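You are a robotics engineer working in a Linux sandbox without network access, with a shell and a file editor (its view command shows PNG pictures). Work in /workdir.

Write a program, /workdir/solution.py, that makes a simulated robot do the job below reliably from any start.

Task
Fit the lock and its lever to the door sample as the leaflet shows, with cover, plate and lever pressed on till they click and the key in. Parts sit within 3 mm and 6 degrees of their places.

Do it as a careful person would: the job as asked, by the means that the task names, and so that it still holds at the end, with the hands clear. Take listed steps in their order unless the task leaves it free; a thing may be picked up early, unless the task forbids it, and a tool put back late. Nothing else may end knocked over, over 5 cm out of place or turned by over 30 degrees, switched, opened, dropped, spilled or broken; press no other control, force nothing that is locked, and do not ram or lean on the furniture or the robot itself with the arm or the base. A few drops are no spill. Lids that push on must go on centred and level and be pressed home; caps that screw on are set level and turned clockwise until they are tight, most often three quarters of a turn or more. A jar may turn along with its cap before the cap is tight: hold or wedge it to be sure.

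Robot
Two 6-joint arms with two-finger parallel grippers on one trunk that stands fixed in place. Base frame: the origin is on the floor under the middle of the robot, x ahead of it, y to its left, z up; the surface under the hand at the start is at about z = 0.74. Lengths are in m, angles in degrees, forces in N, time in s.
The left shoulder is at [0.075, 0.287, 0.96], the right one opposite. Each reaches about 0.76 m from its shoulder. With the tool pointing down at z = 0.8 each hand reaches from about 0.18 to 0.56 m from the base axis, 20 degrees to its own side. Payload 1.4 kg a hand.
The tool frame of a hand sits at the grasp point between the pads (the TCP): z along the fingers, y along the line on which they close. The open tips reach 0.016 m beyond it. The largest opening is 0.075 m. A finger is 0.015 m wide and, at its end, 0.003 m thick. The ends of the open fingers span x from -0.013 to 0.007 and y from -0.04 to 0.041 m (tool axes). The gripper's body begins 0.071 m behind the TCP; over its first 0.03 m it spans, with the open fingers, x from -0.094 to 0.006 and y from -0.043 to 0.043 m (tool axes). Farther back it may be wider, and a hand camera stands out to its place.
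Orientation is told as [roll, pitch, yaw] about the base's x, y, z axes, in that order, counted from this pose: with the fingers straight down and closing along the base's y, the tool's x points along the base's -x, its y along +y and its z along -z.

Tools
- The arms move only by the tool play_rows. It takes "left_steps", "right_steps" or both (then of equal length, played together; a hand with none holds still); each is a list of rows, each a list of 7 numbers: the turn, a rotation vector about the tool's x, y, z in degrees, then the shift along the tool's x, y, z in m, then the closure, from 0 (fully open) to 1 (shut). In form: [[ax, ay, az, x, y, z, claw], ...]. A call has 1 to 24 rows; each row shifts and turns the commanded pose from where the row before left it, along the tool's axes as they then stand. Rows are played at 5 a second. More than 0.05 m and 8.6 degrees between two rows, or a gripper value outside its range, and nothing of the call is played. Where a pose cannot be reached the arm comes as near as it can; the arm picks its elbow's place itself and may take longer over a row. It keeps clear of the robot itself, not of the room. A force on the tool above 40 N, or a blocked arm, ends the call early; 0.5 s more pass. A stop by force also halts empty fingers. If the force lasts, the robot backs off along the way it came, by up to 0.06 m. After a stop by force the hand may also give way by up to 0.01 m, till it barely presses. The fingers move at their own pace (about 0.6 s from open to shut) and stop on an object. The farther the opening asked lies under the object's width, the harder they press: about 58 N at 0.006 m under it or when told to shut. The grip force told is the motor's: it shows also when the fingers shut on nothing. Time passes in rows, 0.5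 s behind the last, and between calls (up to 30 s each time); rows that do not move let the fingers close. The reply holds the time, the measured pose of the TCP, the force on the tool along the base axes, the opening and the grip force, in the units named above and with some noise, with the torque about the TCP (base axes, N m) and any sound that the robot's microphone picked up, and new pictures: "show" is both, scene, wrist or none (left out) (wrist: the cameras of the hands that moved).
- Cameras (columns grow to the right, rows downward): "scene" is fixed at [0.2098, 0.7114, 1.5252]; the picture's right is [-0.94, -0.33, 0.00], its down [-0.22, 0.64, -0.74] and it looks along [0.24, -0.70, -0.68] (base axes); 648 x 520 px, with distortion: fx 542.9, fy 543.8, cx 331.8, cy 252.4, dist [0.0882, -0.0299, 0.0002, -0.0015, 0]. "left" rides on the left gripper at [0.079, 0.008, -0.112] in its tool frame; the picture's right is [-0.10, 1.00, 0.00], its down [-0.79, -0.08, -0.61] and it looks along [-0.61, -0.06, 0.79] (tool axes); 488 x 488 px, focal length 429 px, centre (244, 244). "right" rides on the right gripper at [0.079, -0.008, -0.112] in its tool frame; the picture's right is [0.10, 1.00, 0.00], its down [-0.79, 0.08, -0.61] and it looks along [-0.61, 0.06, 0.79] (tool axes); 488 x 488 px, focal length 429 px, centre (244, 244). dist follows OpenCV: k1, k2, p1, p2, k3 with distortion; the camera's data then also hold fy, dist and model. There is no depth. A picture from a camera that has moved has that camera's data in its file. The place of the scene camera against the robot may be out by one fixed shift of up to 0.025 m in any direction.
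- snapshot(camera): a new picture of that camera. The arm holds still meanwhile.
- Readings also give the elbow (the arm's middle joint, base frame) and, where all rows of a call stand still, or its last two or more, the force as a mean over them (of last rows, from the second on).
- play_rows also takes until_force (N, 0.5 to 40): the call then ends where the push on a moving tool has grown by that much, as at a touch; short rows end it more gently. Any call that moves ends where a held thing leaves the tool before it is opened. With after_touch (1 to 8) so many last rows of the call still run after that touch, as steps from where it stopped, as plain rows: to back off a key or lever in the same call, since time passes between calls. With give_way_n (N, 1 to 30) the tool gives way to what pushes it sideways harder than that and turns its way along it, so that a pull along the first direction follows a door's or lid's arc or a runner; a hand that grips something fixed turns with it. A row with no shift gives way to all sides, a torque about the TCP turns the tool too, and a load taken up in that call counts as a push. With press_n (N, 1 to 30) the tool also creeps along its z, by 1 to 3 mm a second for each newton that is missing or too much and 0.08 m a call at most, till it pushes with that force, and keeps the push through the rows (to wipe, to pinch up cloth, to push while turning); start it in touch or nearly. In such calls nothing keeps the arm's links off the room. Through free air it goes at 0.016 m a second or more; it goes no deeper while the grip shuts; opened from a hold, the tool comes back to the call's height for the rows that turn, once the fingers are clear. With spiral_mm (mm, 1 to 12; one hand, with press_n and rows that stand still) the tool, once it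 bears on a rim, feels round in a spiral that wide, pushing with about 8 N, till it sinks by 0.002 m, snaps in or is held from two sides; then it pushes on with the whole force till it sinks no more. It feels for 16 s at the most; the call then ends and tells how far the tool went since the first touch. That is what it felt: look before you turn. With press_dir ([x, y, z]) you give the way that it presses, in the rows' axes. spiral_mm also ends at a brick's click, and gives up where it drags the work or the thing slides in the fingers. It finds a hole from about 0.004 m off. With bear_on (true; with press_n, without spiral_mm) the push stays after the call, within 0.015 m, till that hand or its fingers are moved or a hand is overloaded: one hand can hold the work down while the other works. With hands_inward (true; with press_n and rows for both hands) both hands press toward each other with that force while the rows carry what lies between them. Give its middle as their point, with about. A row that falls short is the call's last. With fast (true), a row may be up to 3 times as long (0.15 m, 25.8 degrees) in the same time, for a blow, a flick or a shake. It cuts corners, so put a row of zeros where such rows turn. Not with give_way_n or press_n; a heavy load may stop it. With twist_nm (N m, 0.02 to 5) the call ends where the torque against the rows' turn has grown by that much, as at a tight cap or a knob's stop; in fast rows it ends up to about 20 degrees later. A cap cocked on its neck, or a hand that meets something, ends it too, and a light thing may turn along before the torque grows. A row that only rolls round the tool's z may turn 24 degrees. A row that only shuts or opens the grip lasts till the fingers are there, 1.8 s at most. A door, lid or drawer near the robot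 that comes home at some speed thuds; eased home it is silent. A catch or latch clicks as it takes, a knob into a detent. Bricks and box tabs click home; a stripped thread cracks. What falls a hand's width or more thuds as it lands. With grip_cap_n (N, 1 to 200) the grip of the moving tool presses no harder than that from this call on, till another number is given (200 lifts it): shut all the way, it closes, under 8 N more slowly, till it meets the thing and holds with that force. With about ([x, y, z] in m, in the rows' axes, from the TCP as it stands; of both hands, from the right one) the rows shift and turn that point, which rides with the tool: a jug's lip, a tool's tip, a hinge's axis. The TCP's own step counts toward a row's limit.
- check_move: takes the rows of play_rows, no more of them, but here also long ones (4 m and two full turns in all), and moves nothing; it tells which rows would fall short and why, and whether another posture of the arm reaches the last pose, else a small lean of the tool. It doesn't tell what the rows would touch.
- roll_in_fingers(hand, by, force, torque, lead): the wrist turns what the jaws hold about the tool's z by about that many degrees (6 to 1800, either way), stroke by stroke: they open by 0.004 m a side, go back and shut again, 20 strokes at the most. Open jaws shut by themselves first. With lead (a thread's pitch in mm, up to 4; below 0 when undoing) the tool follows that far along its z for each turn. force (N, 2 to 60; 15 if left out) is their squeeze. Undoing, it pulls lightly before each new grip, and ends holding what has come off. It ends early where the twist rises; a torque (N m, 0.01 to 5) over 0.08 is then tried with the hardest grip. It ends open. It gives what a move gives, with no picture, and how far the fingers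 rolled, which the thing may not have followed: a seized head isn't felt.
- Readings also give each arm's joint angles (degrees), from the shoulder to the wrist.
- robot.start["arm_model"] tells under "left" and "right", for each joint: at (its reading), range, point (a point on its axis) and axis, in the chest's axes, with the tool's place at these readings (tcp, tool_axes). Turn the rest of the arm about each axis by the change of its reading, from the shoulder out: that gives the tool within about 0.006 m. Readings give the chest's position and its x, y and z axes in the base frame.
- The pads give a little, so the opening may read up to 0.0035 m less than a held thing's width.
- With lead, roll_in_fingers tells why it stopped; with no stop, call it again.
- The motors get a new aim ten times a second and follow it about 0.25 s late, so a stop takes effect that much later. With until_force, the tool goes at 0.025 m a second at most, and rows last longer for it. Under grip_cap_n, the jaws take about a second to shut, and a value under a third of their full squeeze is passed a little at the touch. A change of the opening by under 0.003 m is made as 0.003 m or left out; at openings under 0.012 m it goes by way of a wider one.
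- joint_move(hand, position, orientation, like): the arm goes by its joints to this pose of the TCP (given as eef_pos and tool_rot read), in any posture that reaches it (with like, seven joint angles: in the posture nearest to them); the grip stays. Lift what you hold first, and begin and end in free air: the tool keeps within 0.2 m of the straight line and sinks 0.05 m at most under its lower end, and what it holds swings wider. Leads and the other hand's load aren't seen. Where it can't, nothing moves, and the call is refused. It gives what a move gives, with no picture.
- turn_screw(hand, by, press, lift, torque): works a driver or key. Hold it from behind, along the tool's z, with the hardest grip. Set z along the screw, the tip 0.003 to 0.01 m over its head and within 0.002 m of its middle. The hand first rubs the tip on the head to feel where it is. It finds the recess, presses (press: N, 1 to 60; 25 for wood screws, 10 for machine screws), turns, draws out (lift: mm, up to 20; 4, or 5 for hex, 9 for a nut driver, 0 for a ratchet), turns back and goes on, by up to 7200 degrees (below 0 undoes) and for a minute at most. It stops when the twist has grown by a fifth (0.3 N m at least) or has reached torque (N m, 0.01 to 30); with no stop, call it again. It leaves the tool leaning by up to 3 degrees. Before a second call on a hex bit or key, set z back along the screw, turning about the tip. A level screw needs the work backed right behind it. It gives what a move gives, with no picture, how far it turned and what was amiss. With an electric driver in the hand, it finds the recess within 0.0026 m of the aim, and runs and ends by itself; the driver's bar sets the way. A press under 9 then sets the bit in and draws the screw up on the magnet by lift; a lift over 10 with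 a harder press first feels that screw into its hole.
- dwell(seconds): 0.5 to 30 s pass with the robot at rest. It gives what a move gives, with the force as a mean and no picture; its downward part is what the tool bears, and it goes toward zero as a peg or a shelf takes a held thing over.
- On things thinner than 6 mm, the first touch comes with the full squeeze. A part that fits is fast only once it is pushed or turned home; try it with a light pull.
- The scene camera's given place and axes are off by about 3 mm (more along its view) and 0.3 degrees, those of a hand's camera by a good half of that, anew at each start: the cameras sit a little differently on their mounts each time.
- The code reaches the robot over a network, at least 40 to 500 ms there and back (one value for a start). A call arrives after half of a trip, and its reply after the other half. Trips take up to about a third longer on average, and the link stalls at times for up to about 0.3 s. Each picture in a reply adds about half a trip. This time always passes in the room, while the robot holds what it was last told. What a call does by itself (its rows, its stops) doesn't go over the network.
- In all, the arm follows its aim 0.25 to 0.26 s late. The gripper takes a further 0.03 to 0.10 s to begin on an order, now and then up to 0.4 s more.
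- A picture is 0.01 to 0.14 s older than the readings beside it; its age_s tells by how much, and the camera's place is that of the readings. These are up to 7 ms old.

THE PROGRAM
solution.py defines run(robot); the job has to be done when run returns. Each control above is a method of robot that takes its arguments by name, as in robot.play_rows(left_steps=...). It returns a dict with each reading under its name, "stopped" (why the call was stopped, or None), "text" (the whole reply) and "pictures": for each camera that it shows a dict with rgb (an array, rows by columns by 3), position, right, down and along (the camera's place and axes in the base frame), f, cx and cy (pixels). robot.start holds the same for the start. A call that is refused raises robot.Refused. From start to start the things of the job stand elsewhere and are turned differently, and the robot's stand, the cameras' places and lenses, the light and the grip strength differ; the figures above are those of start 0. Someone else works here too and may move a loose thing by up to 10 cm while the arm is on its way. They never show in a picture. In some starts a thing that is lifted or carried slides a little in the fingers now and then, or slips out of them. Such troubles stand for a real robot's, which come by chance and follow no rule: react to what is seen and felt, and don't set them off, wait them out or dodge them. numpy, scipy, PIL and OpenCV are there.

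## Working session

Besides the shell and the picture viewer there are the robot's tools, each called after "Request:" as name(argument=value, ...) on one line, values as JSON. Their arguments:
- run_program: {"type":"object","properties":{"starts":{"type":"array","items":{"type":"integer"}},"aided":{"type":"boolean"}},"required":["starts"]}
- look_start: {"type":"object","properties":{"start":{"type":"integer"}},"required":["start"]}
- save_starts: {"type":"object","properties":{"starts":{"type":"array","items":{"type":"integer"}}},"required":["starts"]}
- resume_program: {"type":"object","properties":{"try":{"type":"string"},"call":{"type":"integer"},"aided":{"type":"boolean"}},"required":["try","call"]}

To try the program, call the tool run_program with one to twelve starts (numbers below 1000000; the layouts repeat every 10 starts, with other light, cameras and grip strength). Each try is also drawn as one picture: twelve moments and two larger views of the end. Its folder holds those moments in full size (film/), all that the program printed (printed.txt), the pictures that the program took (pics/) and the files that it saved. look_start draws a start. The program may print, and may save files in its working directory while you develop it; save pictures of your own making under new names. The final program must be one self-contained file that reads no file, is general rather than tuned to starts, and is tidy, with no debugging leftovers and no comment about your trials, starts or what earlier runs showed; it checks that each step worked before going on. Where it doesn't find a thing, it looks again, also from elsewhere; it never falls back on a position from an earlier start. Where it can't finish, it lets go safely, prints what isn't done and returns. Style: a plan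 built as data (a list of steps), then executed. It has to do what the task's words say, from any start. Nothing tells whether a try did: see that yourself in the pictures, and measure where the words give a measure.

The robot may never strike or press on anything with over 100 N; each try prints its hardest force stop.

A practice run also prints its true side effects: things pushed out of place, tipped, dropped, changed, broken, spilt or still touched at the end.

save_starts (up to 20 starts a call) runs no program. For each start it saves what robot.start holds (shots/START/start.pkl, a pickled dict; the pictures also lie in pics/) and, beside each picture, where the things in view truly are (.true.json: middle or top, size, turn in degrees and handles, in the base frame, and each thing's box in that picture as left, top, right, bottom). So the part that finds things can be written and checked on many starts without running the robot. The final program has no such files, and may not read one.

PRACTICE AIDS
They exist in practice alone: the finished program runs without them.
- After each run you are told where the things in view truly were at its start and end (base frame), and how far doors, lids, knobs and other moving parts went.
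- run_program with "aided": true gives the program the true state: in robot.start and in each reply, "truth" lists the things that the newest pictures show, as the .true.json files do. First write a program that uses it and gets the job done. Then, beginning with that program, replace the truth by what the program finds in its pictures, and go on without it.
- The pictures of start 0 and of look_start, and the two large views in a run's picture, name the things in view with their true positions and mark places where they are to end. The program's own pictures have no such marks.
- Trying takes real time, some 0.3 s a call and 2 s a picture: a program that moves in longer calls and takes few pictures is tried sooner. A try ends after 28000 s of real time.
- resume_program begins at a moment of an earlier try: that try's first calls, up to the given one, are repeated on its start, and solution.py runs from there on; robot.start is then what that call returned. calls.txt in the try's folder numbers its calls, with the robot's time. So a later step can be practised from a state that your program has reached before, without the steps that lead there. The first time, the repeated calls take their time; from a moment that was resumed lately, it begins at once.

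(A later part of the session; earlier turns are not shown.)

```bash
cd /workdir && wc -l src/*.py && cat src/a_geom.py src/b_shape.py src/c_models.py
```

```text
    86 src/a_geom.py
   155 src/b_shape.py
   213 src/c_models.py
   212 src/d_vision.py
   202 src/e_belief.py
   128 src/f_eyes.py
   290 src/g_arms.py
    91 src/h_parts.py
   125 src/i_search.py
   130 src/j_plan.py
   366 src/k_job.py
  1998 total
from copy import copy
from functools import lru_cache
from itertools import combinations, product

import numpy as np
import cv2
from scipy.spatial import ConvexHull
from scipy.spatial.transform import Rotation

MM = 0.001
X, Y, Z = np.eye(3)


# ---------------------------------------------------------------- poses

def unit(v):
    v = np.asarray(v, float)
    return v / np.linalg.norm(v, axis=-1, keepdims=True)


def rot(vector):
    """The rotation matrix of a rotation vector in radians."""
    return cv2.Rodrigues(np.asarray(vector, float))[0]


def turn(axis, degrees):
    return rot(np.asarray(axis, float) * np.radians(degrees))


def rotvec(matrix):
    return Rotation.from_matrix(matrix[:3, :3]).as_rotvec()


def pose(place=(0, 0, 0), axes=None):
    result = np.eye(4)
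    result[:3, 3] = place
    if axes is not None:
        result[:3, :3] = axes
    return result


def flat(x, y, z, yaw):
    return pose((x, y, z), turn(Z, yaw))


def inv(a):
    return pose(-a[:3, :3].T @ a[:3, 3], a[:3, :3].T)


def carry(a, points):
    return np.asarray(points, float) @ a[:3, :3].T + a[:3, 3]


def nudge(six):
    """The pose of a small shift (first three) and turn (last three)."""
    return pose(six[:3], rot(six[3:6]))


def six_of(a):
    return np.r_[a[:3, 3], rotvec(a)]


def yaw_of(a):
    return np.degrees(np.arctan2(a[1, 0] - a[0, 1], a[0, 0] + a[1, 1]))


def tilt_of(a):
    return np.degrees(np.arccos(np.clip(a[2, 2], -1, 1)))


def wrap(degrees, period=360.0):
    return (degrees + period / 2) % period - period / 2


def shifted(a, by):
    return pose(a[:3, 3] + by, a[:3, :3])


def about(point, axes):
    """The pose that turns round a point given in millimetres."""
    return pose((np.eye(3) - axes) @ point * MM, axes)


def apart(a, b):
    """The distance and the angle in degrees between two poses."""
    return np.linalg.norm(a[:3, 3] - b[:3, 3]), np.degrees(np.linalg.norm(rotvec(inv(a) @ b)))


# ---------------------------------------------------------------- shapes

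class Shape:
    """A rigid thing as sampled edges, round tubes and convex solids. It is built in millimetres.

    An edge sample holds its place, its direction, the normals of the two faces that meet there,
    a shade (1 where the inner side of a hole's rim is to be the darker one) and its rounding.
    """

    def __init__(self):
        self.edges = np.zeros((0, 14))
        self.rounding = 0.0
        self.tubes = np.zeros((0, 7))
        self.solids = []
        self.cloud = np.zeros((0, 3))

    def samples(self, places, directions, first, second, shade=0):
        count = len(places)
        columns = [np.broadcast_to(v, (count, 3)) for v in (np.asarray(places) * MM, directions, first, second)]
        self.edges = np.vstack([self.edges, np.hstack(columns + [np.tile((shade, self.rounding * MM), (count, 1))])])

    def line(self, a, b, first, second=None, step=3.0, shade=0):
        a, b = np.array(a, float), np.array(b, float)
        count = max(2, int(np.linalg.norm(b - a) / step + 0.37))
        share = (np.arange(count) + 0.75) / (count + 0.5)
        self.samples(a + share[:, None] * (b - a), unit(b - a), first, first if second is None else second, shade)

    def arc(self, centre, radius, face, wall=False, span=(0, 360), step=2.0, shade=0):
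        """A circle in a face that looks along x or z."""
        count = max(10, int(np.radians(span[1] - span[0]) * radius / step + 0.37))
        angles = np.radians(span[0] + (np.arange(count)[:, None] + 0.5) / count * (span[1] - span[0]))
        out = np.cos(angles) * np.cross(Y, np.abs(face)) + np.sin(angles) * Y
        self.samples(centre + radius * out, np.cross(face, out), face, out if wall else face, shade)

    def rim(self, points, face, step=3.0, shade=0, closed=True):
        """The rim of a hole or mark in a face, counter-clockwise as seen from outside."""
        for a, b in list(zip(points, points[1:] + points[:1]))[:None if closed else -1]:
            self.line(a, b, face, step=step, shade=shade)

    def keyhole(self, centre, radius, half_width, length, shade=1, step=1.5):
        """The rim of a cylinder's profile: a round end at the centre and a blade toward -y."""
        half = np.arcsin(half_width / radius)
        root = -radius * np.cos(half)
        self.arc(centre, radius, Z, span=(np.degrees(half) - 90, 270 - np.degrees(half)), step=step, shade=shade)
        outline = [(-half_width, root, 0), (-half_width, -length, 0), (half_width, -length, 0), (half_width, root, 0)]
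        self.rim([np.add(centre, p) for p in outline], Z, step, shade, closed=False)

    def solid(self, points):
        points = np.array(points, float) * MM
        hull = ConvexHull(points)
        self.solids.append(hull.equations[np.unique(hull.equations.round(6), axis=0, return_index=True)[1]])
        ends = points[hull.simplices], points[np.roll(hull.simplices, 1, axis=1)]
        cloud = np.linspace(*ends, 2 + int(np.ptp(points, axis=0).max() / 0.005)).reshape(-1, 3)
        cells = np.unique(np.round(cloud / 0.006).astype(int) @ (1, 1000, 1000000), return_index=True)[1]
        self.cloud = np.vstack([self.cloud, points, cloud[cells]])
        self.low, self.high = self.cloud.min(0), self.cloud.max(0)
        self.middle, self.radius = (self.low + self.high) / 2, np.linalg.norm(self.high - self.low) / 2

    def block(self, low, high):
        self.solid([(x, y, z) for x in (low[0], high[0]) for y in (low[1], high[1]) for z in (low[2], high[2])])

    def box(self, low, high, step=3.0, without=()):
        """A box with its edges, but for those that border on the faces named, as '-z'."""
        ends = np.array([low, high], float)
        for k in range(3):
            i, j = (k + 1) % 3, (k + 2) % 3
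            for u in (0, 1):
                for v in (0, 1):
                    if "-+"[u] + "xyz"[i] in without or "-+"[v] + "xyz"[j] in without:
                        continue
                    a, b = ends.copy()
                    a[i] = b[i] = ends[u, i]
                    a[j] = b[j] = ends[v, j]
                    self.line(a, b, np.eye(3)[i] * (2 * u - 1), np.eye(3)[j] * (2 * v - 1), step)
        self.block(low, high)

    def rod(self, a, b, radius, step=2.0, outline=True):
        a, b = np.array(a, float), np.array(b, float)
        axis = unit(b - a)
        u = unit(np.cross(axis, Y if abs(axis[1]) < 0.9 else X))
        angles = np.arange(20)[:, None] * np.pi / 10
        ring = radius * (np.cos(angles) * u + np.sin(angles) * np.cross(axis, u))
        self.solid(np.vstack([a + ring, b + ring]))
        if outline:
            self.outline(a, b, radius, step)

    def outline(self, a, b, radius, step):
        count = max(3, int(np.linalg.norm(b - a) / step + 0.37))
        share = (np.arange(count)[:, None] + 0.75) / (count + 0.5)
        self.tube(a + share * (b - a), np.tile(unit(b - a), (count, 1)), radius)

    def tube(self, middles, axes, radius):
        self.tubes = np.vstack([self.tubes, np.c_[middles * MM, axes, np.full(len(middles), radius * MM)]])

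    def disc(self, radius, height, rounding=0.0, step=2.5):
        """A disc that hangs below the origin, with a rounded upper edge."""
        self.rounding = rounding
        self.arc((0, 0, 0), radius, Z, wall=True, step=step)
        self.rounding = 0.0
        self.arc((0, 0, -height), radius, -Z, wall=True, step=step)
        self.rod((0, 0, -height), (0, 0, -rounding), radius)

    def unshaded(self):
        """A copy whose holes may look light or dark."""
        other = copy(self)
        other.edges = self.edges * (np.arange(14) != 12)
        return other

    def seen_from(self, eye):
        """Places, directions and shades of the edges and outlines that face the eye."""
        places, directions, first, second = self.edges[:, :12].reshape(-1, 4, 3).transpose(1, 0, 2)
        sight = unit(eye - places)
        a, b = (sight * first).sum(1)[:, None], (sight * second).sum(1)[:, None]
        normals = np.where(a * b < 0, np.abs(b) * first + np.abs(a) * second, first + 0.35 * second)
        sharp = (first * second).sum(1, keepdims=True) > 0.5
        places = places + np.where(sharp, 0, self.edges[:, 13:] * (unit(normals) - first - second))
        parts = [np.c_[places, directions, self.edges[:, 12]][np.maximum(a, b)[:, 0] > 0.03]]
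        middles, axes, radii = np.split(self.tubes, (3, 6), axis=1)
        across = np.cross(np.cross(axes, eye - middles), axes)
        ratio = np.minimum(radii / np.linalg.norm(across, axis=1, keepdims=True), 1)
        for side in (-1, 1):
            out = ratio * unit(across) + side * np.sqrt(1 - ratio ** 2) * np.cross(axes, unit(across))
            parts.append(np.c_[middles + radii * out, axes, 0 * radii][ratio[:, 0] < 0.9])
        return np.vstack(parts)

    def hides(self, points, eye, grow=-0.15 * MM):
        """Which of the points lie behind or in this shape, as seen from the eye."""
        hidden = np.zeros(len(points), bool)
        for planes in self.solids:
            at_point = points @ planes[:, :3].T + planes[:, 3] - grow
            at_eye = planes[:, :3] @ eye + planes[:, 3] - grow
            with np.errstate(divide="ignore", invalid="ignore"):
                share = at_point / (at_point - at_eye)
            enters = np.where((at_point > 0) & (at_eye <= 0), share, 0).max(1)
            leaves = np.where((at_point <= 0) & (at_eye > 0), share, 1).min(1)
            hidden |= ~((at_point > 0) & (at_eye > 0)).any(1) & (enters < leaves)
        return hidden

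    def distance(self, points, limit):
        """How far the nearest of the points is from this shape, or the limit if that is less."""
        near = points[((points > self.low - limit) & (points < self.high + limit)).all(1)]
        if not len(near):
            return limit
        return min(limit, *((near @ planes[:, :3].T + planes[:, 3]).max(1).min() for planes in self.solids))


def gap(first, first_place, second, second_place, limit=0.03):
    """The room between two shapes, up to a limit; below 0 where they overlap."""
    between = inv(first_place) @ second_place
    if np.linalg.norm(carry(between, second.middle) - first.middle) > first.radius + second.radius + limit:
        return limit
    room = first.distance(carry(between, second.cloud), limit)
    return min(room, second.distance(carry(inv(between), first.cloud), limit))


# ---------------------------------------------------------------- the things of the job
# All share the axes of the door sample: x into the door from its edge, y from the keyhole
# toward the spindle, z up.

def door_shape():
    """Origin: the middle of the spindle hole in the upper face."""
    s = Shape()
    s.rounding = 0.8
    s.box((-55.05, -170, -39.8), (95, 110, -0.1), step=6)
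    s.arc((0, 0, 0), 7.55, Z, shade=1, step=1.5)
    for x in (-19, 19):
        s.arc((x, 0, 0), 3.4, Z, shade=1, step=1.5)
    s.keyhole((0, -72, 0), 8.9, 5.5, 25.05)
    s.rim([(-55, 88.3, -30.3), (-55, -148.2, -30.3), (-55, -148.2, -9.6), (-55, 88.3, -9.6)], -X, 6)
    return s


def stand_shape():
    """The blocks and the base plate under the door sample, in the door's frame."""
    s = Shape()
    s.block((-60, -192, -66), (99, 133, -58))
    s.block((-55, -169, -58), (94, 110, -40))
    return s


def rest_shape():
    """The lock's rest, in the frame of the lock that lies on it."""
    s = Shape()
    s.block((-47, -120, -31), (25, 60, -7.3))
    return s


def mortise_shape():
    """The mouth of the empty mortise, in the door's frame."""
    s = Shape()
    s.rim([(-51.8, 53, -12.4), (-51.8, 53, -27.5), (-51.8, -113, -27.5), (-51.8, -113, -12.4)],
          -X, 4, shade=1, closed=False)
    return s


def door_with_mortise():
    s = door_shape()
    s.edges = np.vstack([s.edges, mortise_shape().edges])
    s.solids.pop()
    s.block((-51.8, -169.7, -39.5), (94.7, 109.7, -0.2))
    s.block((-55, -169.7, -9.6), (-51.8, 109.7, -0.2))
    s.block((-55, -169.7, -39.5), (-51.8, 109.7, -30.3))
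    return s


def lock_shape():
    """Origin: the middle of the square hole, halfway through the case."""
    s = Shape()
    s.box((-55, -147.5, -9.8), (-52, 87.5, 9.8), step=5)
    s.box((-52, -112.3, -7), (24.7, 52.3, 7), step=4, without=("-x",))
    s.keyhole((0, -72, 7), 8.9, 5.4, 24.9)
    s.arc((0, 0, 7), 10.6, Z)
    s.rim([(-4.2, -4.2, 7), (4.2, -4.2, 7), (4.2, 4.2, 7), (-4.2, 4.2, 7)], Z, 2, shade=1)
    s.rim([(-55.2, -59, -4.5), (-55.2, -94, -4.5), (-55.2, -94, 4.5), (-55.2, -59, 4.5)], -X, 2.5)
    s.block((-66, 9, -6), (-55, 38, 6))
    for y in (73.7, -133.7):
        s.arc((-55.1, y, 0), 2.8, -X, shade=1)
    return s


def holder_shape():
    """Origin: the middle of the upper face."""
    s = Shape()
    s.box((-70, -100, -29.5), (69.5, 99.7, 0), step=5)
    s.keyhole((-40, 25, 0), 9.1, 5.6, 25.2)
    return s


def cylinder_shape():
    """Origin: the mouth of the keyway."""
    s = Shape()
    outline = [(-5, -6.9), (-5, -21.5), (-2, -24.5), (2, -24.5), (5, -21.5), (5, -6.9)]
    sides = list(zip(outline, outline[1:]))
    normals = [unit((b[1] - a[1], a[0] - b[0], 0)) for a, b in sides]
    for z, face in ((0, Z), (-65.4, -Z)):
        s.arc((0, 0, z), 8.5, face, wall=True, span=(-54, 234), step=1.5)
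        for (a, b), normal in zip(sides, normals):
            s.line((*a, z), (*b, z), face, normal, 1.5)
    for corner, first, second in zip(outline, normals[:1] + normals, normals + normals[-1:]):
        s.line((*corner, -65.4), (*corner, 0), first, second, 4)
    s.rod((0, 0, -65.4), (0, 0, 0), 8.5, step=3)
    s.solid([(*corner, z) for corner in outline for z in (0, -65.4)])
    s.rim([(-2.1, -5.3, 0), (2.1, -5.3, 0), (2.1, 5.3, 0), (-2.1, 5.3, 0)], Z, 1.5)
    cam = [(-6.9, -28.8), (-16, -28.8), (-16, -37.6), (-6.9, -37.6)]
    for side in (-1, 1):
        s.rim([(5.05 * side, y, z) for y, z in cam[::side]], side * X, 1.5, shade=1)
    return s


def spindle_shape():
    """Origin: the middle of the upper end."""
    s = Shape()
    s.box((-4, -4, -90.3), (4, 4, -1.7), step=2.5, without=("-z", "+z"))
    for end, shoulder, face in ((0, -1.7, Z), (-92, -90.3, -Z)):
        for k in range(4):
            out, along = turn(Z, 90 * k)[:, :2].T
            s.line(4 * (out - along) + shoulder * Z, 4 * (out + along) + shoulder * Z, out, unit(out + face), 1.5)
            s.line(2.6 * (out - along) + end * Z, 2.6 * (out + along) + end * Z, face, unit(out + face), 1.5)
    return s


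def rose_shape():
    """Origin: the middle of the upper face."""
    s = Shape()
    s.disc(24.9, 7.8)
    s.arc((0, 0, 0), 6.2, Z, step=1.5)
    for x in (-19, 19):
        s.rod((x, 0, -17), (x, 0, -7.8), 3, step=1.2)
    return s


def cover_shape():
    """Origin: the middle of the upper face."""
    s = Shape()
    s.disc(27, 8.9, 1.0)
    s.arc((0, 0, 0), 6.3, Z, shade=1, step=1.3)
    return s


def plate_shape():
    """Origin: the middle of the upper face."""
    s = Shape()
    s.disc(27, 8.9, 1.0)
    s.keyhole((0, 8.1, 0), 9, 5.5, 25.2)
    return s


def lever_shape():
    """Origin: the mouth of the socket."""
    s = Shape()
    s.arc((0, 0, 0), 9.5, -Z, wall=True, step=1.0)
    s.rod((0, 0, 0), (0, 0, 40.4), 9.5)
    angles = np.radians(np.arange(0, 360, 9))[:, None]
    out = np.cos(angles) * X + np.sin(angles) * Y
    s.samples(9.5 * out + 30.3 * Z, np.cross(Z, out), out, out)
    angles = np.radians(np.arange(7.5, 90, 15))[:, None]
    s.tube((10, 0, 40.4) + 10 * (np.sin(angles) * Z - np.cos(angles) * X), np.cos(angles) * Z + np.sin(angles) * X, 9.5)
    s.solid([(x, y, z) for y in (-7, 7) for x, z in ((-5, 40), (5, 40), (10, 45), (10, 55), (0, 49))])
    s.rod((10, 0, 50.4), (122.2, 0, 50.4), 9.5, step=4)
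    s.arc((122.2, 0, 50.4), 9.5, X, wall=True, step=1.0)
    return s


def key_shape():
    """Origin: the middle of the head's upper edge."""
    s = Shape()
    corners = np.array(list(product((-0.65, 0.65), (-10.25, 10.25), (-21.6, -2.1))))
    for a, b in combinations(corners, 2):
        if np.count_nonzero(a - b) == 1:
            s.outline(a, b, 2.2, 1.3)
    s.solid((corners[:, None] + 2.2 * unit([v for v in product((-1, 0, 1), repeat=3) if any(v)])).reshape(-1, 3))
    half = [(1.2, 7, -23.8), (1.2, 7, -30), (1.2, 4.3, -30), (1.2, 4.3, -51.3), (0.5, 1.5, -56)]
    blade = np.array(half + [(x, -y, z) for x, y, z in half[::-1]])
    for a, b in zip(blade, blade[1:]):
        for side in (-1, 1):
            s.line(a * (side, 1, 1), b * (side, 1, 1), side * X, unit(np.cross(X, b - a)), 1.3)
    s.block((-1.2, -7, -30), (1.2, 7, -23.8))
    s.solid(np.vstack([blade[2:8], blade[2:8] * (-1, 1, 1)]))
    return s


def finger_shape(opening, tips=True):
    """The fingers and the gripper's body in the tool frame, with edges near the tips."""
    s = Shape()
    for side in (-1, 1):
        def at(x, out, z):
            return x, side * (opening / MM / 2 + out), z
        s.line(at(7.05, 3.05, 13.2), at(7.05, 6.7, -7.3), X, step=1.5)
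        s.line(at(7.3, 7.75, -13.3), at(7.3, 15.7, -32.3), X, step=1.5)
        s.line(at(6, 0.6, 16.1), at(6, 2.0, 16.1), X, step=0.5)
        s.line(at(3, 0, 14.45), at(-2, 0, 14.45), -side * Y, step=1.2)
        s.line(at(-9, 0, 10.2), at(-36.2, 1.2, -21.3), -side * Y, step=3)
        waist = [at(-26, 0, -10), at(7, 0, -10), at(-26, 3, -10), at(7, 7.3, -10)]
        if tips:
            s.solid(waist + [at(7, 0, 16), at(-5, 0, 15), at(7, 2.6, 16), at(-5, 2.6, 15)])
        s.solid(waist + [at(7, 22, -47), at(7, 24, -66), at(7, 0, -66), at(-76, 0, -66), at(-76, 24, -66)])
        s.solid([at(x, out, z) for out in (0, 24) for x, z in ((-55, -48), (-94, -60), (-94, -72), (-55, -72))])
    s.block((-94, -43, -101), (9, 43, -64))
    return s


@lru_cache(maxsize=64)
def hand_shape(opening, tips=True):
    """The gripper with its camera and wrist, in the tool frame."""
    s = finger_shape(opening, tips)
    s.solid([(x, y, z) for y in (-22, 22) for x, z in ((89, -102), (67, -119), (84, -141), (106, -124))])
    s.rod((-12, 0, -138), (80, 0, -124), 14, outline=False)
    s.rod((-44, 0, -200), (-44, 0, -101), 33, outline=False)
    return s


@lru_cache(maxsize=64)
def forearm_shape():
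    """Origin: the wrist's pitch joint; z runs toward the elbow."""
    s = Shape()
    s.rod((0, 0, -35), (0, 0, 250), 40, outline=False)
    return s


@lru_cache(maxsize=1)
def platform_shape():
    """The robot's own platform and post in the base frame, with the margin that the robot keeps."""
    s = Shape()
    s.solid([(x, y, z) for y in (-480, 480) for x, z in ((60, 843), (166, 843), (166, 878), (152, 893), (60, 893))])
    s.block((-80, -50, 900), (20, 50, 1400))
    return s
```

```bash
cd /workdir && cat src/d_vision.py src/e_belief.py src/f_eyes.py
```

```text
# ---------------------------------------------------------------- pictures

class Picture:
    """A hand camera's picture with its edge strengths and the shapes that block part of it."""

    def __init__(self, data):
        self.rgb = data["rgb"]
        self.focal = data["f"]
        self.centre = np.array([data["cx"], data["cy"]]) - 0.5
        self.size = np.array(self.rgb.shape[1::-1])
        self.blockers = []
        self.smooth = cv2.GaussianBlur(self.rgb.astype(np.float32), (0, 0), 0.7)
        self.level = cv2.GaussianBlur(self.smooth.mean(2), (0, 0), 4) + 25
        dx, dy = (cv2.Sobel(self.smooth, -1, *k, scale=1 / 8) / self.level[..., None] for k in ((1, 0), (0, 1)))
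        self.slopes = dx, dy
        self.faint = max(0.012, 1.6 * np.median(np.sqrt((dx * dx + dy * dy).sum(2))[:170]))
        self.fields = {}
        red, green, blue = np.log(cv2.GaussianBlur(self.smooth, (0, 0), 1) + 8).transpose(2, 0, 1)
        warmth, yellow = red - blue, 1.5 * green - 0.5 * red - blue
        brass = (yellow > np.clip(np.median(yellow[:170]), 0.1, 0.22) + 0.15) & (self.level > 55)
        self.paints = {"grey": (warmth < np.clip(np.median(warmth[:170]), 0.27, 0.48) - 0.12) & (self.level > 70),
                       "brass": cv2.dilate(brass.astype(np.uint8), np.ones((5, 5), np.uint8)) > 0,
                       "any": np.ones(warmth.shape, bool)}

    def at(self, values, pixels):
        """The values under these pixels, with 0 outside the picture."""
        whole = np.clip(pixels + 0.5, 0, self.size - 1).astype(np.int32)
        return values[whole[..., 1], whole[..., 0]] * (np.abs(whole - pixels).max(-1) < 1)

    def pixels(self, points):
        return self.centre + self.focal * points[..., :2] / np.maximum(points[..., 2:], 0.01)

    def field(self, blur):
        """Per pixel: the edges' doubled direction and the way in which it gets brighter, both bounded."""
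        if blur not in self.fields:
            dx, dy = self.slopes
            power = (dx * dx + dy * dy).sum(2) + (2 * self.faint) ** 2
            rise = 1 / np.sqrt(3 * (power + (4 * self.faint) ** 2))
            planes = [(dx * dx - dy * dy).sum(2) / power, 2 * (dx * dy).sum(2) / power,
                      dx.sum(2) * rise, dy.sum(2) * rise]
            self.fields[blur] = cv2.GaussianBlur(np.dstack(planes).astype(np.float32), (0, 0), blur)
        return self.fields[blur]

    def unblocked(self, points, blockers=()):
        """Which points, given in the camera's frame, are in the picture and not behind something."""
        pixels = self.pixels(points)
        free = (points[:, 2] > 0.03) & (pixels > 3).all(1) & (pixels < self.size - 4).all(1)
        for shape, place, grow in [*self.blockers, *blockers]:
            back = inv(place)
            free[free] = ~shape.hides(carry(back, points[free]), back[:3, 3], grow)
        return free

    def project(self, shape, place, blockers=(), clip=True):
        """Points, pixels, edge normals and shades of a shape that stands at `place` in the camera's frame."""
        eye = inv(place)[:3, 3]
        edges = shape.seen_from(eye)
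        total = ~shape.hides(edges[:, :3], eye)
        edges = edges[total]
        if clip:
            edges = edges[self.unblocked(carry(place, edges[:, :3]), blockers)]
        pixels = self.pixels(carry(place, edges[:, :3]))
        along = unit(self.pixels(carry(place, edges[:, :3] + 1e-4 * edges[:, 3:6])) - pixels + 1e-12)
        return edges[:, :3], pixels, np.c_[along[:, 1], -along[:, 0]], edges[:, 6]

    def crossings(self, pixels, normals, shades, reach, most=5):
        """Offsets and strengths of the strongest edges that lie across each normal, within reach."""
        steps = np.arange(-reach - 1, reach + 1.01, 0.5)
        along = np.c_[-normals[:, 1], normals[:, 0]]
        profile = 0
        for k in (-1.5, 0, 1.5):
            grid = ((pixels + k * along)[:, None] + steps[None, :, None] * normals[:, None]).astype(np.float32)
            profile = profile + cv2.remap(self.smooth, grid, None, cv2.INTER_CUBIC, borderMode=cv2.BORDER_REPLICATE)
        level = self.level[pixels[:, 1].astype(int), pixels[:, 0].astype(int)]
        slope = (profile[:, 2:] - profile[:, :-2]) / (3 * level[:, None, None])
        size = np.linalg.norm(slope, axis=2)
        before, here, after = size[:, :-2], size[:, 1:-1], size[:, 2:]
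        peak = (here > after) & (here >= before) & ~((shades[:, None] > 0) & (slope[:, 1:-1].sum(2) > 0))
        offsets = steps[2:-2] + 0.25 * (before - after) / np.minimum(before - 2 * here + after, -1e-9)
        order = np.argsort(-here * peak, axis=1)[:, :most]
        here, peak, offsets = (np.take_along_axis(v, order, 1) for v in (here, peak, offsets))
        strength = peak * here ** 2 / (here ** 2 + (1.5 * self.faint) ** 2) * (0.75 + 0.25 * here / (here + 0.1))
        return np.where(peak, offsets, 0), strength


class Fit:
    """Where a shape stands in a camera's frame, how well its edges agree, and what they tell."""

    def __init__(self, place, matches=(), shades=(), information=np.zeros((6, 6)), pull=np.zeros(6), depth_error=0 * Z):
        self.place, self.count = place, len(matches)
        self.quality = np.mean(matches) if self.count else 0.0
        self.merit = self.count * (self.quality - 0.35)
        holes = np.compress(shades, matches)
        self.holes = holes.mean() if len(holes) >= 10 else None
        noise = spread(0.12, 0.06) + np.pad(np.outer(depth_error, depth_error), (0, 3))
        temper = np.linalg.inv(np.eye(6) + information @ noise)
        self.information, self.pull = temper @ information, temper @ pull

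    def good(self, quality=0.42, count=30):
        return self.quality >= quality and self.count >= count

    def __repr__(self):
        return "%.2f/%d" % (self.quality, self.count) + ("" if self.holes is None else "/%.2f" % self.holes)


def pixel_slopes(picture, place, points, normals):
    """How far each edge point moves along its normal as the shape shifts and turns in its own frame."""
    seen = carry(place, points)
    pull = picture.focal / seen[:, 2:] * np.c_[normals, -(normals * seen[:, :2]).sum(1) / seen[:, 2]]
    pull = pull @ place[:3, :3]
    return np.c_[pull, np.cross(points, pull)]


def refine(picture, shape, start, expected, stiffness, blockers=(), reach=6.0):
    """Draws a shape onto the picture's edges, first loosely, then tightly, held by a prior pose."""
    place = start
    for reach, widths in ((reach, np.geomspace(reach / 2, 1.0, 6)), (3.0, (1.0, 0.8, 0.6, 0.5, 0.5))):
        points, pixels, normals, shades = picture.project(shape, place, blockers)
        if len(points) < 8:
            return Fit(place)
        offsets, strength = picture.crossings(pixels, normals, shades, reach)
        for width in widths:
            misses = offsets - ((picture.pixels(carry(place, points)) - pixels) * normals).sum(1)[:, None]
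            likely = strength * np.exp(-0.5 * (misses / width) ** 2)
            share = likely / (likely.sum(1, keepdims=True) + 0.12)
            slopes = pixel_slopes(picture, place, points, normals)
            scale = 1 / (2.0 * width) ** 2
            information = scale * (slopes.T * share.sum(1)) @ slopes
            pull = scale * slopes.T @ (share * misses).sum(1) - stiffness @ six_of(inv(expected) @ place)
            place = place @ nudge(np.linalg.solve(information + stiffness, pull))
    matches = (strength * np.exp(-0.5 * (misses / 0.7) ** 2)).max(1)
    depth_error = (points.mean(0) - inv(place)[:3, 3]) * 0.3 / np.linalg.norm(pixels.std(0))
    return Fit(place, matches, shades, information, stiffness @ six_of(inv(expected) @ place), depth_error)


def spread(shift_mm, turn_degrees):
    """The covariance of a pose with these standard deviations along and about its axes."""
    return np.diag(np.r_[np.broadcast_to(shift_mm, 3) * MM, np.radians(np.broadcast_to(turn_degrees, 3))] ** 2)


def agreement(picture, blur, pixels, normals, shades, free):
    """The mean agreement of edge samples with the picture, for many placings at once."""
    columns, rows = (np.clip(pixels[..., k] + 0.5, 0, picture.size[k] - 1).astype(np.int32) for k in (0, 1))
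    nx, ny = normals[..., 0], normals[..., 1]
    weights = np.stack([nx * nx - ny * ny, 2 * nx * ny, -1.5 * nx * shades, -1.5 * ny * shades], -1)
    values = np.einsum("...k,...k->...", picture.field(blur)[rows, columns], weights.astype(np.float32))
    visible = picture.at(free, pixels)
    return (values * visible).sum(-1) / np.maximum(visible.sum(-1), 0.7 * len(shades))


def fit_near(picture, shape, expected, covariance, blockers=(), tries=4):
    """The best fit of a shape near an expected pose. Starts are drawn from the pose's covariance."""
    stiffness = np.linalg.inv(covariance)
    points, pixels, normals, shades = picture.project(shape, expected, blockers)
    if len(points) < 8:
        return Fit(expected)
    slopes = pixel_slopes(picture, expected, points, normals)
    reach = np.sqrt(np.mean(np.einsum("ij,jk,ik->i", slopes, covariance, slopes)))
    starts = [expected]
    if reach > 1.5:
        keep = slice(None, None, max(1, len(points) // 110))
        random = np.random.default_rng(0)
        root = np.linalg.cholesky(covariance)
        draws, free = np.zeros((1, 6)), np.ones(picture.size[::-1], bool)
        for size, blur in ((1.2, 3.0), (0.5, 2.0), (0.25, 1.2), (0.12, 1.2)):
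            draws = np.repeat(draws, 900 // len(draws), 0)
            draws = draws + size * random.normal(size=draws.shape)
            moves = draws @ root.T
            moved = points[keep] @ Rotation.from_rotvec(moves[:, 3:]).as_matrix().transpose(0, 2, 1) + moves[:, None, :3]
            score = agreement(picture, blur, picture.pixels(carry(expected, moved)), normals[keep], shades[keep], free)
            draws = draws[np.argsort(0.001 * (draws ** 2).sum(1) - score)[:15]]
        starts += [expected @ nudge(root @ draw) for draw in draws[:tries - 1]]
    fits = [refine(picture, shape, start, expected, stiffness, blockers, np.clip(2 * reach, 3, 7) if k == 0 else 4.0)
            for k, start in enumerate(starts)]

    def merit(fit):
        off = six_of(inv(expected) @ fit.place)
        return fit.quality * min(1, fit.count / (0.8 * len(points))) - 0.002 * off @ stiffness @ off
    return max(fits, key=merit)


def sweep(picture, camera, kind, area, most=4):
    """Likely poses on the table of a kind of thing, anywhere in the area (x0, x1, y0, y1)."""
    rows, columns = np.mgrid[0:picture.size[1]:4, 0:picture.size[0]:4] + 2.0
    rays = np.c_[(np.c_[columns.ravel(), rows.ravel()] - picture.centre) / picture.focal, np.ones(rows.size)]
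    free = picture.unblocked(0.2 * rays).reshape(rows.shape).repeat(4, 0).repeat(4, 1)
    back = inv(camera)
    tile = 20 * kind.step
    grid = np.stack(np.meshgrid(*[(np.arange(20) - 9.5) * kind.step] * 2, [0.0]), -1).reshape(-1, 3)
    found = []
    for x in np.arange(area[0] + tile / 2, area[1] + tile / 2, tile):
        for y in np.arange(area[2] + tile / 2, area[3] + tile / 2, tile):
            probes = carry(back, grid[:, None] + carry(kind.resting, kind.probes) + (x, y, 0))
            fitting = picture.at(picture.paints[kind.paint] & free, picture.pixels(probes)).mean(1) >= 0.7
            if not fitting.any():
                continue
            offsets = grid[fitting]
            blur = float(np.clip(np.round(kind.step * picture.focal / probes[..., 2].mean() * 1.2) / 2, 1, 4))
            for yaw in kind.yaws:
                place = flat(x, y, 0, yaw) @ kind.resting
                points, _, normals, shades = picture.project(kind.shape, back @ place, clip=False)
                keep = slice(None, None, max(1, len(points) // 70))
                seen = carry(back @ place, points[keep])[None] + (offsets @ back[:3, :3].T)[:, None]
                score = agreement(picture, blur, picture.pixels(seen), normals[keep], shades[keep], free)
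                found.append((score.max() * np.sqrt(blur), shifted(place, offsets[score.argmax()])))
    found.sort(key=lambda entry: -entry[0])
    best = []
    for _, place in found[:60]:
        if len(best) < most and all(np.dot(apart(place, other), (100, 0.05)) > 1.2 for other in best):
            best.append(place)
    return best


# ---------------------------------------------------------------- arms and beliefs

HANDS = ("left", "right")
TABLE = 0.74
STIFFNESS = np.array([80, 80, 80, 10, 10, 10.0])
FLEX = 1 / 12


def read_pose(reply, hand):
    axes = Rotation.from_euler("xyz", reply[hand + "_tool_rot"], degrees=True).as_matrix()
    return pose(reply[hand + "_eef_pos"], axes @ np.diag([-1.0, 1, -1]))


def camera_pose(data):
    return pose(data["position"], Rotation.from_matrix(np.c_[data["right"], data["down"], data["along"]]).as_matrix())


class Chain:
    """An arm's geometry: a swivel, three parallel joints, and two wrist joints whose axes meet."""

    def __init__(self, start, hand):
        model, moving = start["arm_model"][hand], [0, 1, 3, 4, 5, 6]
        at, points, axes = (np.array(model[key], float)[moving] for key in ("at", "point", "axis"))
        self.limits = np.array(model["range"], float)[moving]
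        self.limits[0] = np.sort(-axes[0, 2] * self.limits[0])
        self.base = start["chest position"] + np.r_[points[0, :2], points[1, 2]]
        self.shoulder = np.linalg.norm(points[1, :2] - points[0, :2])
        wrist = points[4] + axes[4] * ((points[5] - points[4]) @ axes[4])
        self.lengths = np.linalg.norm(np.diff([*points[1:4], wrist], axis=0), axis=1)
        forearm = (points[3] - points[2]) @ turn(Z, axes[0, 2] * at[0])
        self.bend = np.degrees(np.arctan2(forearm[0], forearm[2])) - at[1] - at[2]
        self.tip = np.array(model["tool_axes"]) @ (model["tcp"] - wrist)

    def links(self, q):
        """The tool's pose, and for each joint a point on its axis and that axis."""
        swivel = turn(Z, -q[0])
        angles = np.radians(np.cumsum(q[1:4]) + (0, self.bend, 0))
        steps = self.lengths[:, None] * (np.sin(angles)[:, None] * swivel[:, 0] + np.cos(angles)[:, None] * Z)
        points = self.base + np.cumsum([0 * Z, self.shoulder * swivel[:, 0], *steps, 0 * Z], axis=0)
        pitched = swivel @ rot(Y * angles[2])
        axes = pitched @ turn(X, 90 - q[4]) @ turn(Z, -q[5])
        lines = np.array([-Z, *[swivel[:, 1]] * 3, -pitched[:, 0], -axes[:, 2]])
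        return pose(points[5] + axes @ self.tip, axes), points, lines

    def tool(self, q):
        return self.links(q)[0]

    def own_weight(self, q):
        """The torques that the arm's own weight puts on its joints."""
        tool, points, lines = self.links(q)
        middles = [*(points[1:4] + points[2:5]) / 2, carry(tool, (-0.03, 0, -0.1))]
        return sum(np.cross(lines, middle - points) @ -Z * weight * (np.arange(6) < joints)
                   for middle, weight, joints in zip(middles, (9.8, 8.8, 4.9, 8.8), (2, 3, 4, 6)))

    def slopes(self, q):
        """How the tool shifts and turns in its own frame per radian of each joint."""
        tool, points, lines = self.links(q)
        return np.c_[np.cross(lines, tool[:3, 3] - points) @ tool[:3, :3], lines @ tool[:3, :3]].T

    def joints(self, tool):
        """The joint angles for a tool pose. Out of reach, the elbow's angle lies below its range."""
        wrist = tool[:3, 3] - tool[:3, :3] @ self.tip - self.base
        swivel = -np.degrees(np.arctan2(wrist[1], wrist[0]))
        axes = turn(Z, swivel) @ tool[:3, :3]
        pitch = np.arctan2(axes[0, 2], axes[2, 2]) % (2 * np.pi)
        out = np.hypot(*wrist[:2]) - self.shoulder - self.lengths[2] * np.sin(pitch)
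        up = wrist[2] - self.lengths[2] * np.cos(pitch)
        upper, lower = self.lengths[:2]
        cosine = (out ** 2 + up ** 2 - upper ** 2 - lower ** 2) / (2 * upper * lower)
        elbow = np.arccos(np.clip(cosine, -1, 1)) - 10 * max(cosine - 1, 0) - (cosine > 1)
        lift = np.arctan2(out, up) - np.arctan2(lower * np.sin(elbow), upper + lower * np.cos(elbow))
        side, roll = np.arcsin(np.clip(-axes[1, 2], -1, 1)), np.arctan2(axes[1, 0], axes[1, 1])
        q = np.degrees([0, lift, elbow, pitch - lift - elbow, -side, -roll])
        return q + (swivel, 0, -self.bend, self.bend, 90, 0)

    def margin(self, q):
        """Degrees left to the nearest joint limit; a nearly straight elbow counts as one."""
        return min((q - self.limits[:, 0]).min(), (self.limits[:, 1] - q).min(), (q[2] + self.bend - 22) / 2)


def adjoint(a):
    """Carries a small shift and turn from the frame `a` to the frame that it is given in."""
    result = np.kron(np.eye(2), a[:3, :3])
    result[:3, 3:] = np.cross(a[:3, 3], a[:3, :3].T).T
    return result


class Belief:
    """A Kalman filter over the arms' errors and a tree of poses: cameras and things hang on parents.

    Each arm has a lasting error per joint and a passing one, which fades as the arm moves. Beyond
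    what the motors read, the links have backlash and flex by a share of what the motors give.
    """

    LASTING = np.radians([1.0, 1.5, 1.5, 2.5, 2.5, 2.5])
    PASSING = np.radians([0.07, 0.07, 0.08, 0.13, 0.13, 0.13])
    BACKLASH = np.array([0.12, 0.02, 0, 0, 0.05, 0.02])

    def __init__(self, start):
        self.chains = {hand: Chain(start, hand) for hand in HANDS}
        self.q, self.errors, self.mounts, self.parent, self.local, self.slot = {}, {}, {}, {}, {}, {}
        self.cov = np.zeros((0, 0))
        self.give = {hand: np.zeros(6) for hand in HANDS}
        for hand in HANDS:
            self.q[hand] = self.chains[hand].joints(read_pose(start, hand))
            self.errors[hand] = np.zeros(12)
            self.extend(hand, np.diag(np.r_[self.LASTING, self.PASSING] ** 2))
            self.mounts[hand] = inv(read_pose(start, hand)) @ camera_pose(start["pictures"][hand])
            self.put(hand + " camera", hand, self.mounts[hand], spread((1.6, 1.6, 3), 0.2))

    def extend(self, name, cov):
        self.slot[name] = slice(len(self.cov), len(self.cov) + len(cov))
        self.cov = np.pad(self.cov, (0, len(cov)))
        self.cov[self.slot[name], self.slot[name]] = cov

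    def put(self, name, parent, local, cov):
        """Forgets what was known of a thing and sets it anew."""
        if name not in self.slot:
            self.extend(name, cov)
        rows = self.slot[name]
        self.cov[rows], self.cov[:, rows] = 0, 0
        self.cov[rows, rows] = cov
        self.parent[name], self.local[name] = parent, local

    def loosen(self, name, cov):
        self.cov[self.slot[name], self.slot[name]] += cov

    def hang(self, name, parent):
        """Gives a thing another parent where it stands."""
        self.local[name], slopes = self.between(parent, name)
        change = np.eye(len(self.cov))
        change[self.slot[name]] = slopes
        self.cov = change @ self.cov @ change.T
        self.parent[name] = parent

    def moved(self, hand, read, trail=0.0):
        """Takes in a new reading of the tool's pose; `trail` tells from which side the joints came."""
        q, before = self.chains[hand].joints(read), self.q[hand]
        q = np.clip(np.where(np.abs(q - before) > 1, q - trail, before), q - self.BACKLASH, q + self.BACKLASH)
        way = np.abs(q - before).max()
        keep = np.exp(-(way / 25) ** 0.7) if way > 0.1 else 1.0
        scale = np.ones(len(self.cov))
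        scale[self.slot[hand]][6:] = keep
        self.cov *= np.outer(scale, scale)
        self.loosen(hand, np.diag(np.r_[self.PASSING ** 2 * way / 400, self.PASSING ** 2 * (1 - keep ** 2)]))
        self.errors[hand][6:] *= keep
        self.q[hand] = q

    def offsets(self, hand, q):
        """True less read joint angles in degrees, for an unloaded arm at about these joints."""
        return np.degrees(self.errors[hand][:6] + self.errors[hand][6:] + FLEX * self.chains[hand].own_weight(q) / STIFFNESS)

    def joints(self, hand):
        return self.q[hand] + self.offsets(hand, self.q[hand]) - FLEX * self.give[hand]

    def place(self, name):
        if name in HANDS:
            return self.chains[name].tool(self.joints(name))
        return np.eye(4) if name == "room" else self.place(self.parent[name]) @ self.local[name]

    def slopes(self, name):
        result = np.zeros((6, len(self.cov)))
        if name in HANDS:
            result[:, self.slot[name]] = np.tile(self.chains[name].slopes(self.joints(name)), 2)
        elif name != "room":
            result = adjoint(inv(self.local[name])) @ self.slopes(self.parent[name])
            result[:, self.slot[name]] += np.eye(6)
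        return result

    def between(self, frame, name):
        """A thing's pose in another's frame, and its slopes with respect to the filter's state."""
        place = inv(self.place(frame)) @ self.place(name)
        return place, self.slopes(name) - adjoint(inv(place)) @ self.slopes(frame)

    def expect(self, frame, name):
        place, slopes = self.between(frame, name)
        return place, slopes @ self.cov @ slopes.T

    def learn(self, frame, name, place, information, pull=np.zeros(6)):
        """Takes in a measured pose of a thing in a frame; `pull` is the evidence's slope at that pose."""
        total = np.zeros(len(self.cov))
        for _ in range(3):
            now, slopes = self.between(frame, name)
            gain = self.cov @ slopes.T @ np.linalg.inv(np.eye(6) + information @ slopes @ self.cov @ slopes.T)
            step = gain @ (pull + information @ (six_of(inv(now) @ place) + slopes @ total)) - total
            total += step
            for key, rows in self.slot.items():
                if key in HANDS:
                    self.errors[key] += step[rows]
                else:
                    self.local[key] = self.local[key] @ nudge(step[rows])
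        self.cov -= gain @ information @ slopes @ self.cov
        self.cov = (self.cov + self.cov.T) / 2

    def surprise(self, frame, name, fit):
        """The squared number of standard deviations by which a fit departs from what was expected."""
        now, cov = self.expect(frame, name)
        pull = fit.pull + fit.information @ six_of(inv(now) @ fit.place)
        information = fit.information + np.linalg.inv(spread(300, 100))
        return pull @ np.linalg.solve(information + information @ cov @ information, pull)


# ---------------------------------------------------------------- finding and following things

class Kind:
    """A thing that rests on the table: its shape and height, and how it is looked for."""

    def __init__(self, shape, height, yaws=(0,), step=0.002, paint="any", probes=((0, 0, 0),), least=(0.6, 90)):
        self.shape, self.resting, self.yaws, self.step = shape, pose(height * MM * Z), yaws, step
        self.paint, self.probes, self.least = paint, np.array(probes) * MM, least


def kinds():
    ring = [(21, 0, 0), (0, 21, 0), (-21, 0, 0), (0, -21, 0)]
    return {
        "door": Kind(door_with_mortise(), 65.5, range(-20, 21, 4), 0.004, least=(0.6, 250)),
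        "holder": Kind(holder_shape(), 30, range(-48, 49, 4), 0.004, least=(0.62, 150)),
        "lock": Kind(lock_shape(), 31, range(-48, 49, 4), 0.004, "grey", [(-10, -35, 7)], (0.62, 220)),
        "cylinder": Kind(cylinder_shape(), 68, range(0, 360, 20), 0.002, "brass", [(0, 0, -5), (0, 0, -30)], (0.56, 100)),
        "plate": Kind(plate_shape(), 8.9, range(0, 360, 20), 0.002, "grey", ring, (0.7, 110)),
        "cover": Kind(cover_shape(), 8.9, (0,), 0.002, "grey", ring, (0.74, 90)),
    }


BENCH = (0.16, 0.78, -0.64, 0.64)


class Eyes:
    """Fits the things' shapes to the hand cameras' pictures and keeps the belief up to date."""

    def __init__(self, start):
        self.belief = Belief(start)
        self.kinds = kinds()
        self.shapes = {}
        self.opening = {hand: start[hand + "_gripper_width"] for hand in HANDS}
        self.belief.put("table", "room", pose(TABLE * Z), spread((0, 0, 3), (0.3, 0.8, 0)))
        self.add("platform", platform_shape(), "room", np.eye(4), spread(0, 0))

    def open_picture(self, hand, data):
        picture = Picture(data)
        picture.hand, picture.camera = hand, hand + " camera"
        picture.read = camera_pose(data) @ inv(self.belief.mounts[hand])
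        picture.blockers = [(finger_shape(self.opening[hand]), inv(self.belief.local[picture.camera]), 1.5 * MM)]
        self.belief.moved(hand, picture.read)
        return picture

    def blockers(self, picture, name):
        back = inv(self.belief.place(picture.camera))
        other = HANDS[picture.hand == "left"]
        found = [(shape, back @ self.belief.place(key), -0.6 * MM) for key, shape in self.shapes.items() if key != name]
        return found + [(hand_shape(round(self.opening[other] / 0.002) * 0.002), back @ self.belief.place(other), 2 * MM)]

    def see_fingers(self, picture):
        """Learns from the fingers' edges how the camera sits on its hand."""
        shape = finger_shape(self.opening[picture.hand])
        shape.solids = []
        blockers, picture.blockers = picture.blockers, []
        expected, cov = self.belief.expect(picture.camera, picture.hand)
        fit = fit_near(picture, shape, expected, 2 * cov + spread(0.3, 0.05), tries=8)
        picture.blockers = blockers
        if fit.good(0.68):
            self.belief.learn(picture.camera, picture.hand, fit.place, fit.information, fit.pull)
        return fit

    def see(self, picture, name, doubts=(spread(0.5, 0.3),), quality=0.45, count=30):
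        """Fits a thing near where it is believed to be, with growing doubts about that.

        Gives the fit, or None if the thing isn't seen there.
        """
        expected, cov = self.belief.expect(picture.camera, name)
        shape, blockers = self.shapes[name], self.blockers(picture, name)
        if len(picture.project(shape, expected, blockers)[0]) < 0.8 * count:
            return None
        fit = Fit(expected)
        for wider in doubts:
            other = fit_near(picture, shape, expected, 2 * cov + wider, blockers, 4 if wider is doubts[0] else 7)
            if other.count >= 0.7 * fit.count and other.quality > fit.quality + 0.06:
                fit, doubt = other, wider
            if fit.good(0.68, count):
                break
        surprise = self.belief.surprise(picture.camera, name, fit)
        note(picture, name, fit, surprise)
        if not fit.good(quality, count):
            return None
        if surprise > 30 or doubt is not doubts[0]:
            self.belief.loosen(name, doubt)
        self.belief.learn(picture.camera, name, fit.place, fit.information, fit.pull)
        return fit

    def candidates(self, picture, name, area=BENCH):
        """Fits of a thing at the likeliest places on the table, best first."""
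        kind = self.kinds[name]
        table, cov = self.belief.expect(picture.camera, "table")
        found = []
        for place in sweep(picture, inv(table), kind, area):
            spin = 0.5 * (kind.yaws[1] - kind.yaws[0]) if len(kind.yaws) > 1 else 0.1
            slopes = adjoint(inv(place))
            slopes[[0, 1, 5]] = 0
            doubt = slopes @ cov @ slopes.T + spread((kind.step / MM, kind.step / MM, 1), (0.3, 0.3, spin))
            doubt += np.linalg.norm(doubt[2, 2]) * np.diag([0.5, 0.5, 0, 0, 0, 0])
            found.append(fit_near(picture, kind.shape, table @ place, doubt, self.blockers(picture, name)))
        found.sort(key=lambda fit: -fit.quality * min(1, fit.count / 80))
        if found and found[0].good(0.35):
            doubt = spread(1.5, (1, 1, spin / 2) if kind.step > 0.003 else (0.2, 0.2, spin / 2))
            again = fit_near(picture, kind.shape, found[0].place, doubt, self.blockers(picture, name), tries=6)
            if again.quality > found[0].quality + 0.02:
                found[0] = again
        return found

    def convincing(self, name, fit):
        holes = name == "cylinder" or (fit.holes or 0) > 0.66
        return fit.good(*self.kinds[name].least) and holes

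    def add(self, name, shape, parent, local, cov):
        self.belief.put(name, parent, local, cov)
        self.shapes[name] = shape

    def settle(self, picture, name, fit):
        """Takes a fit as the first sight of a thing that rests on the table."""
        kind = self.kinds[name]
        place = self.belief.between("table", picture.camera)[0] @ fit.place
        resting = flat(*place[:2, 3], 0, yaw_of(place)) @ kind.resting
        self.add(name, kind.shape, "table", resting, spread((40, 40, 1.5 if name == "door" else 0.4), (0.1, 0.1, 5)))
        self.belief.learn(picture.camera, name, fit.place, fit.information, fit.pull)


def note(*what):
    pass
```

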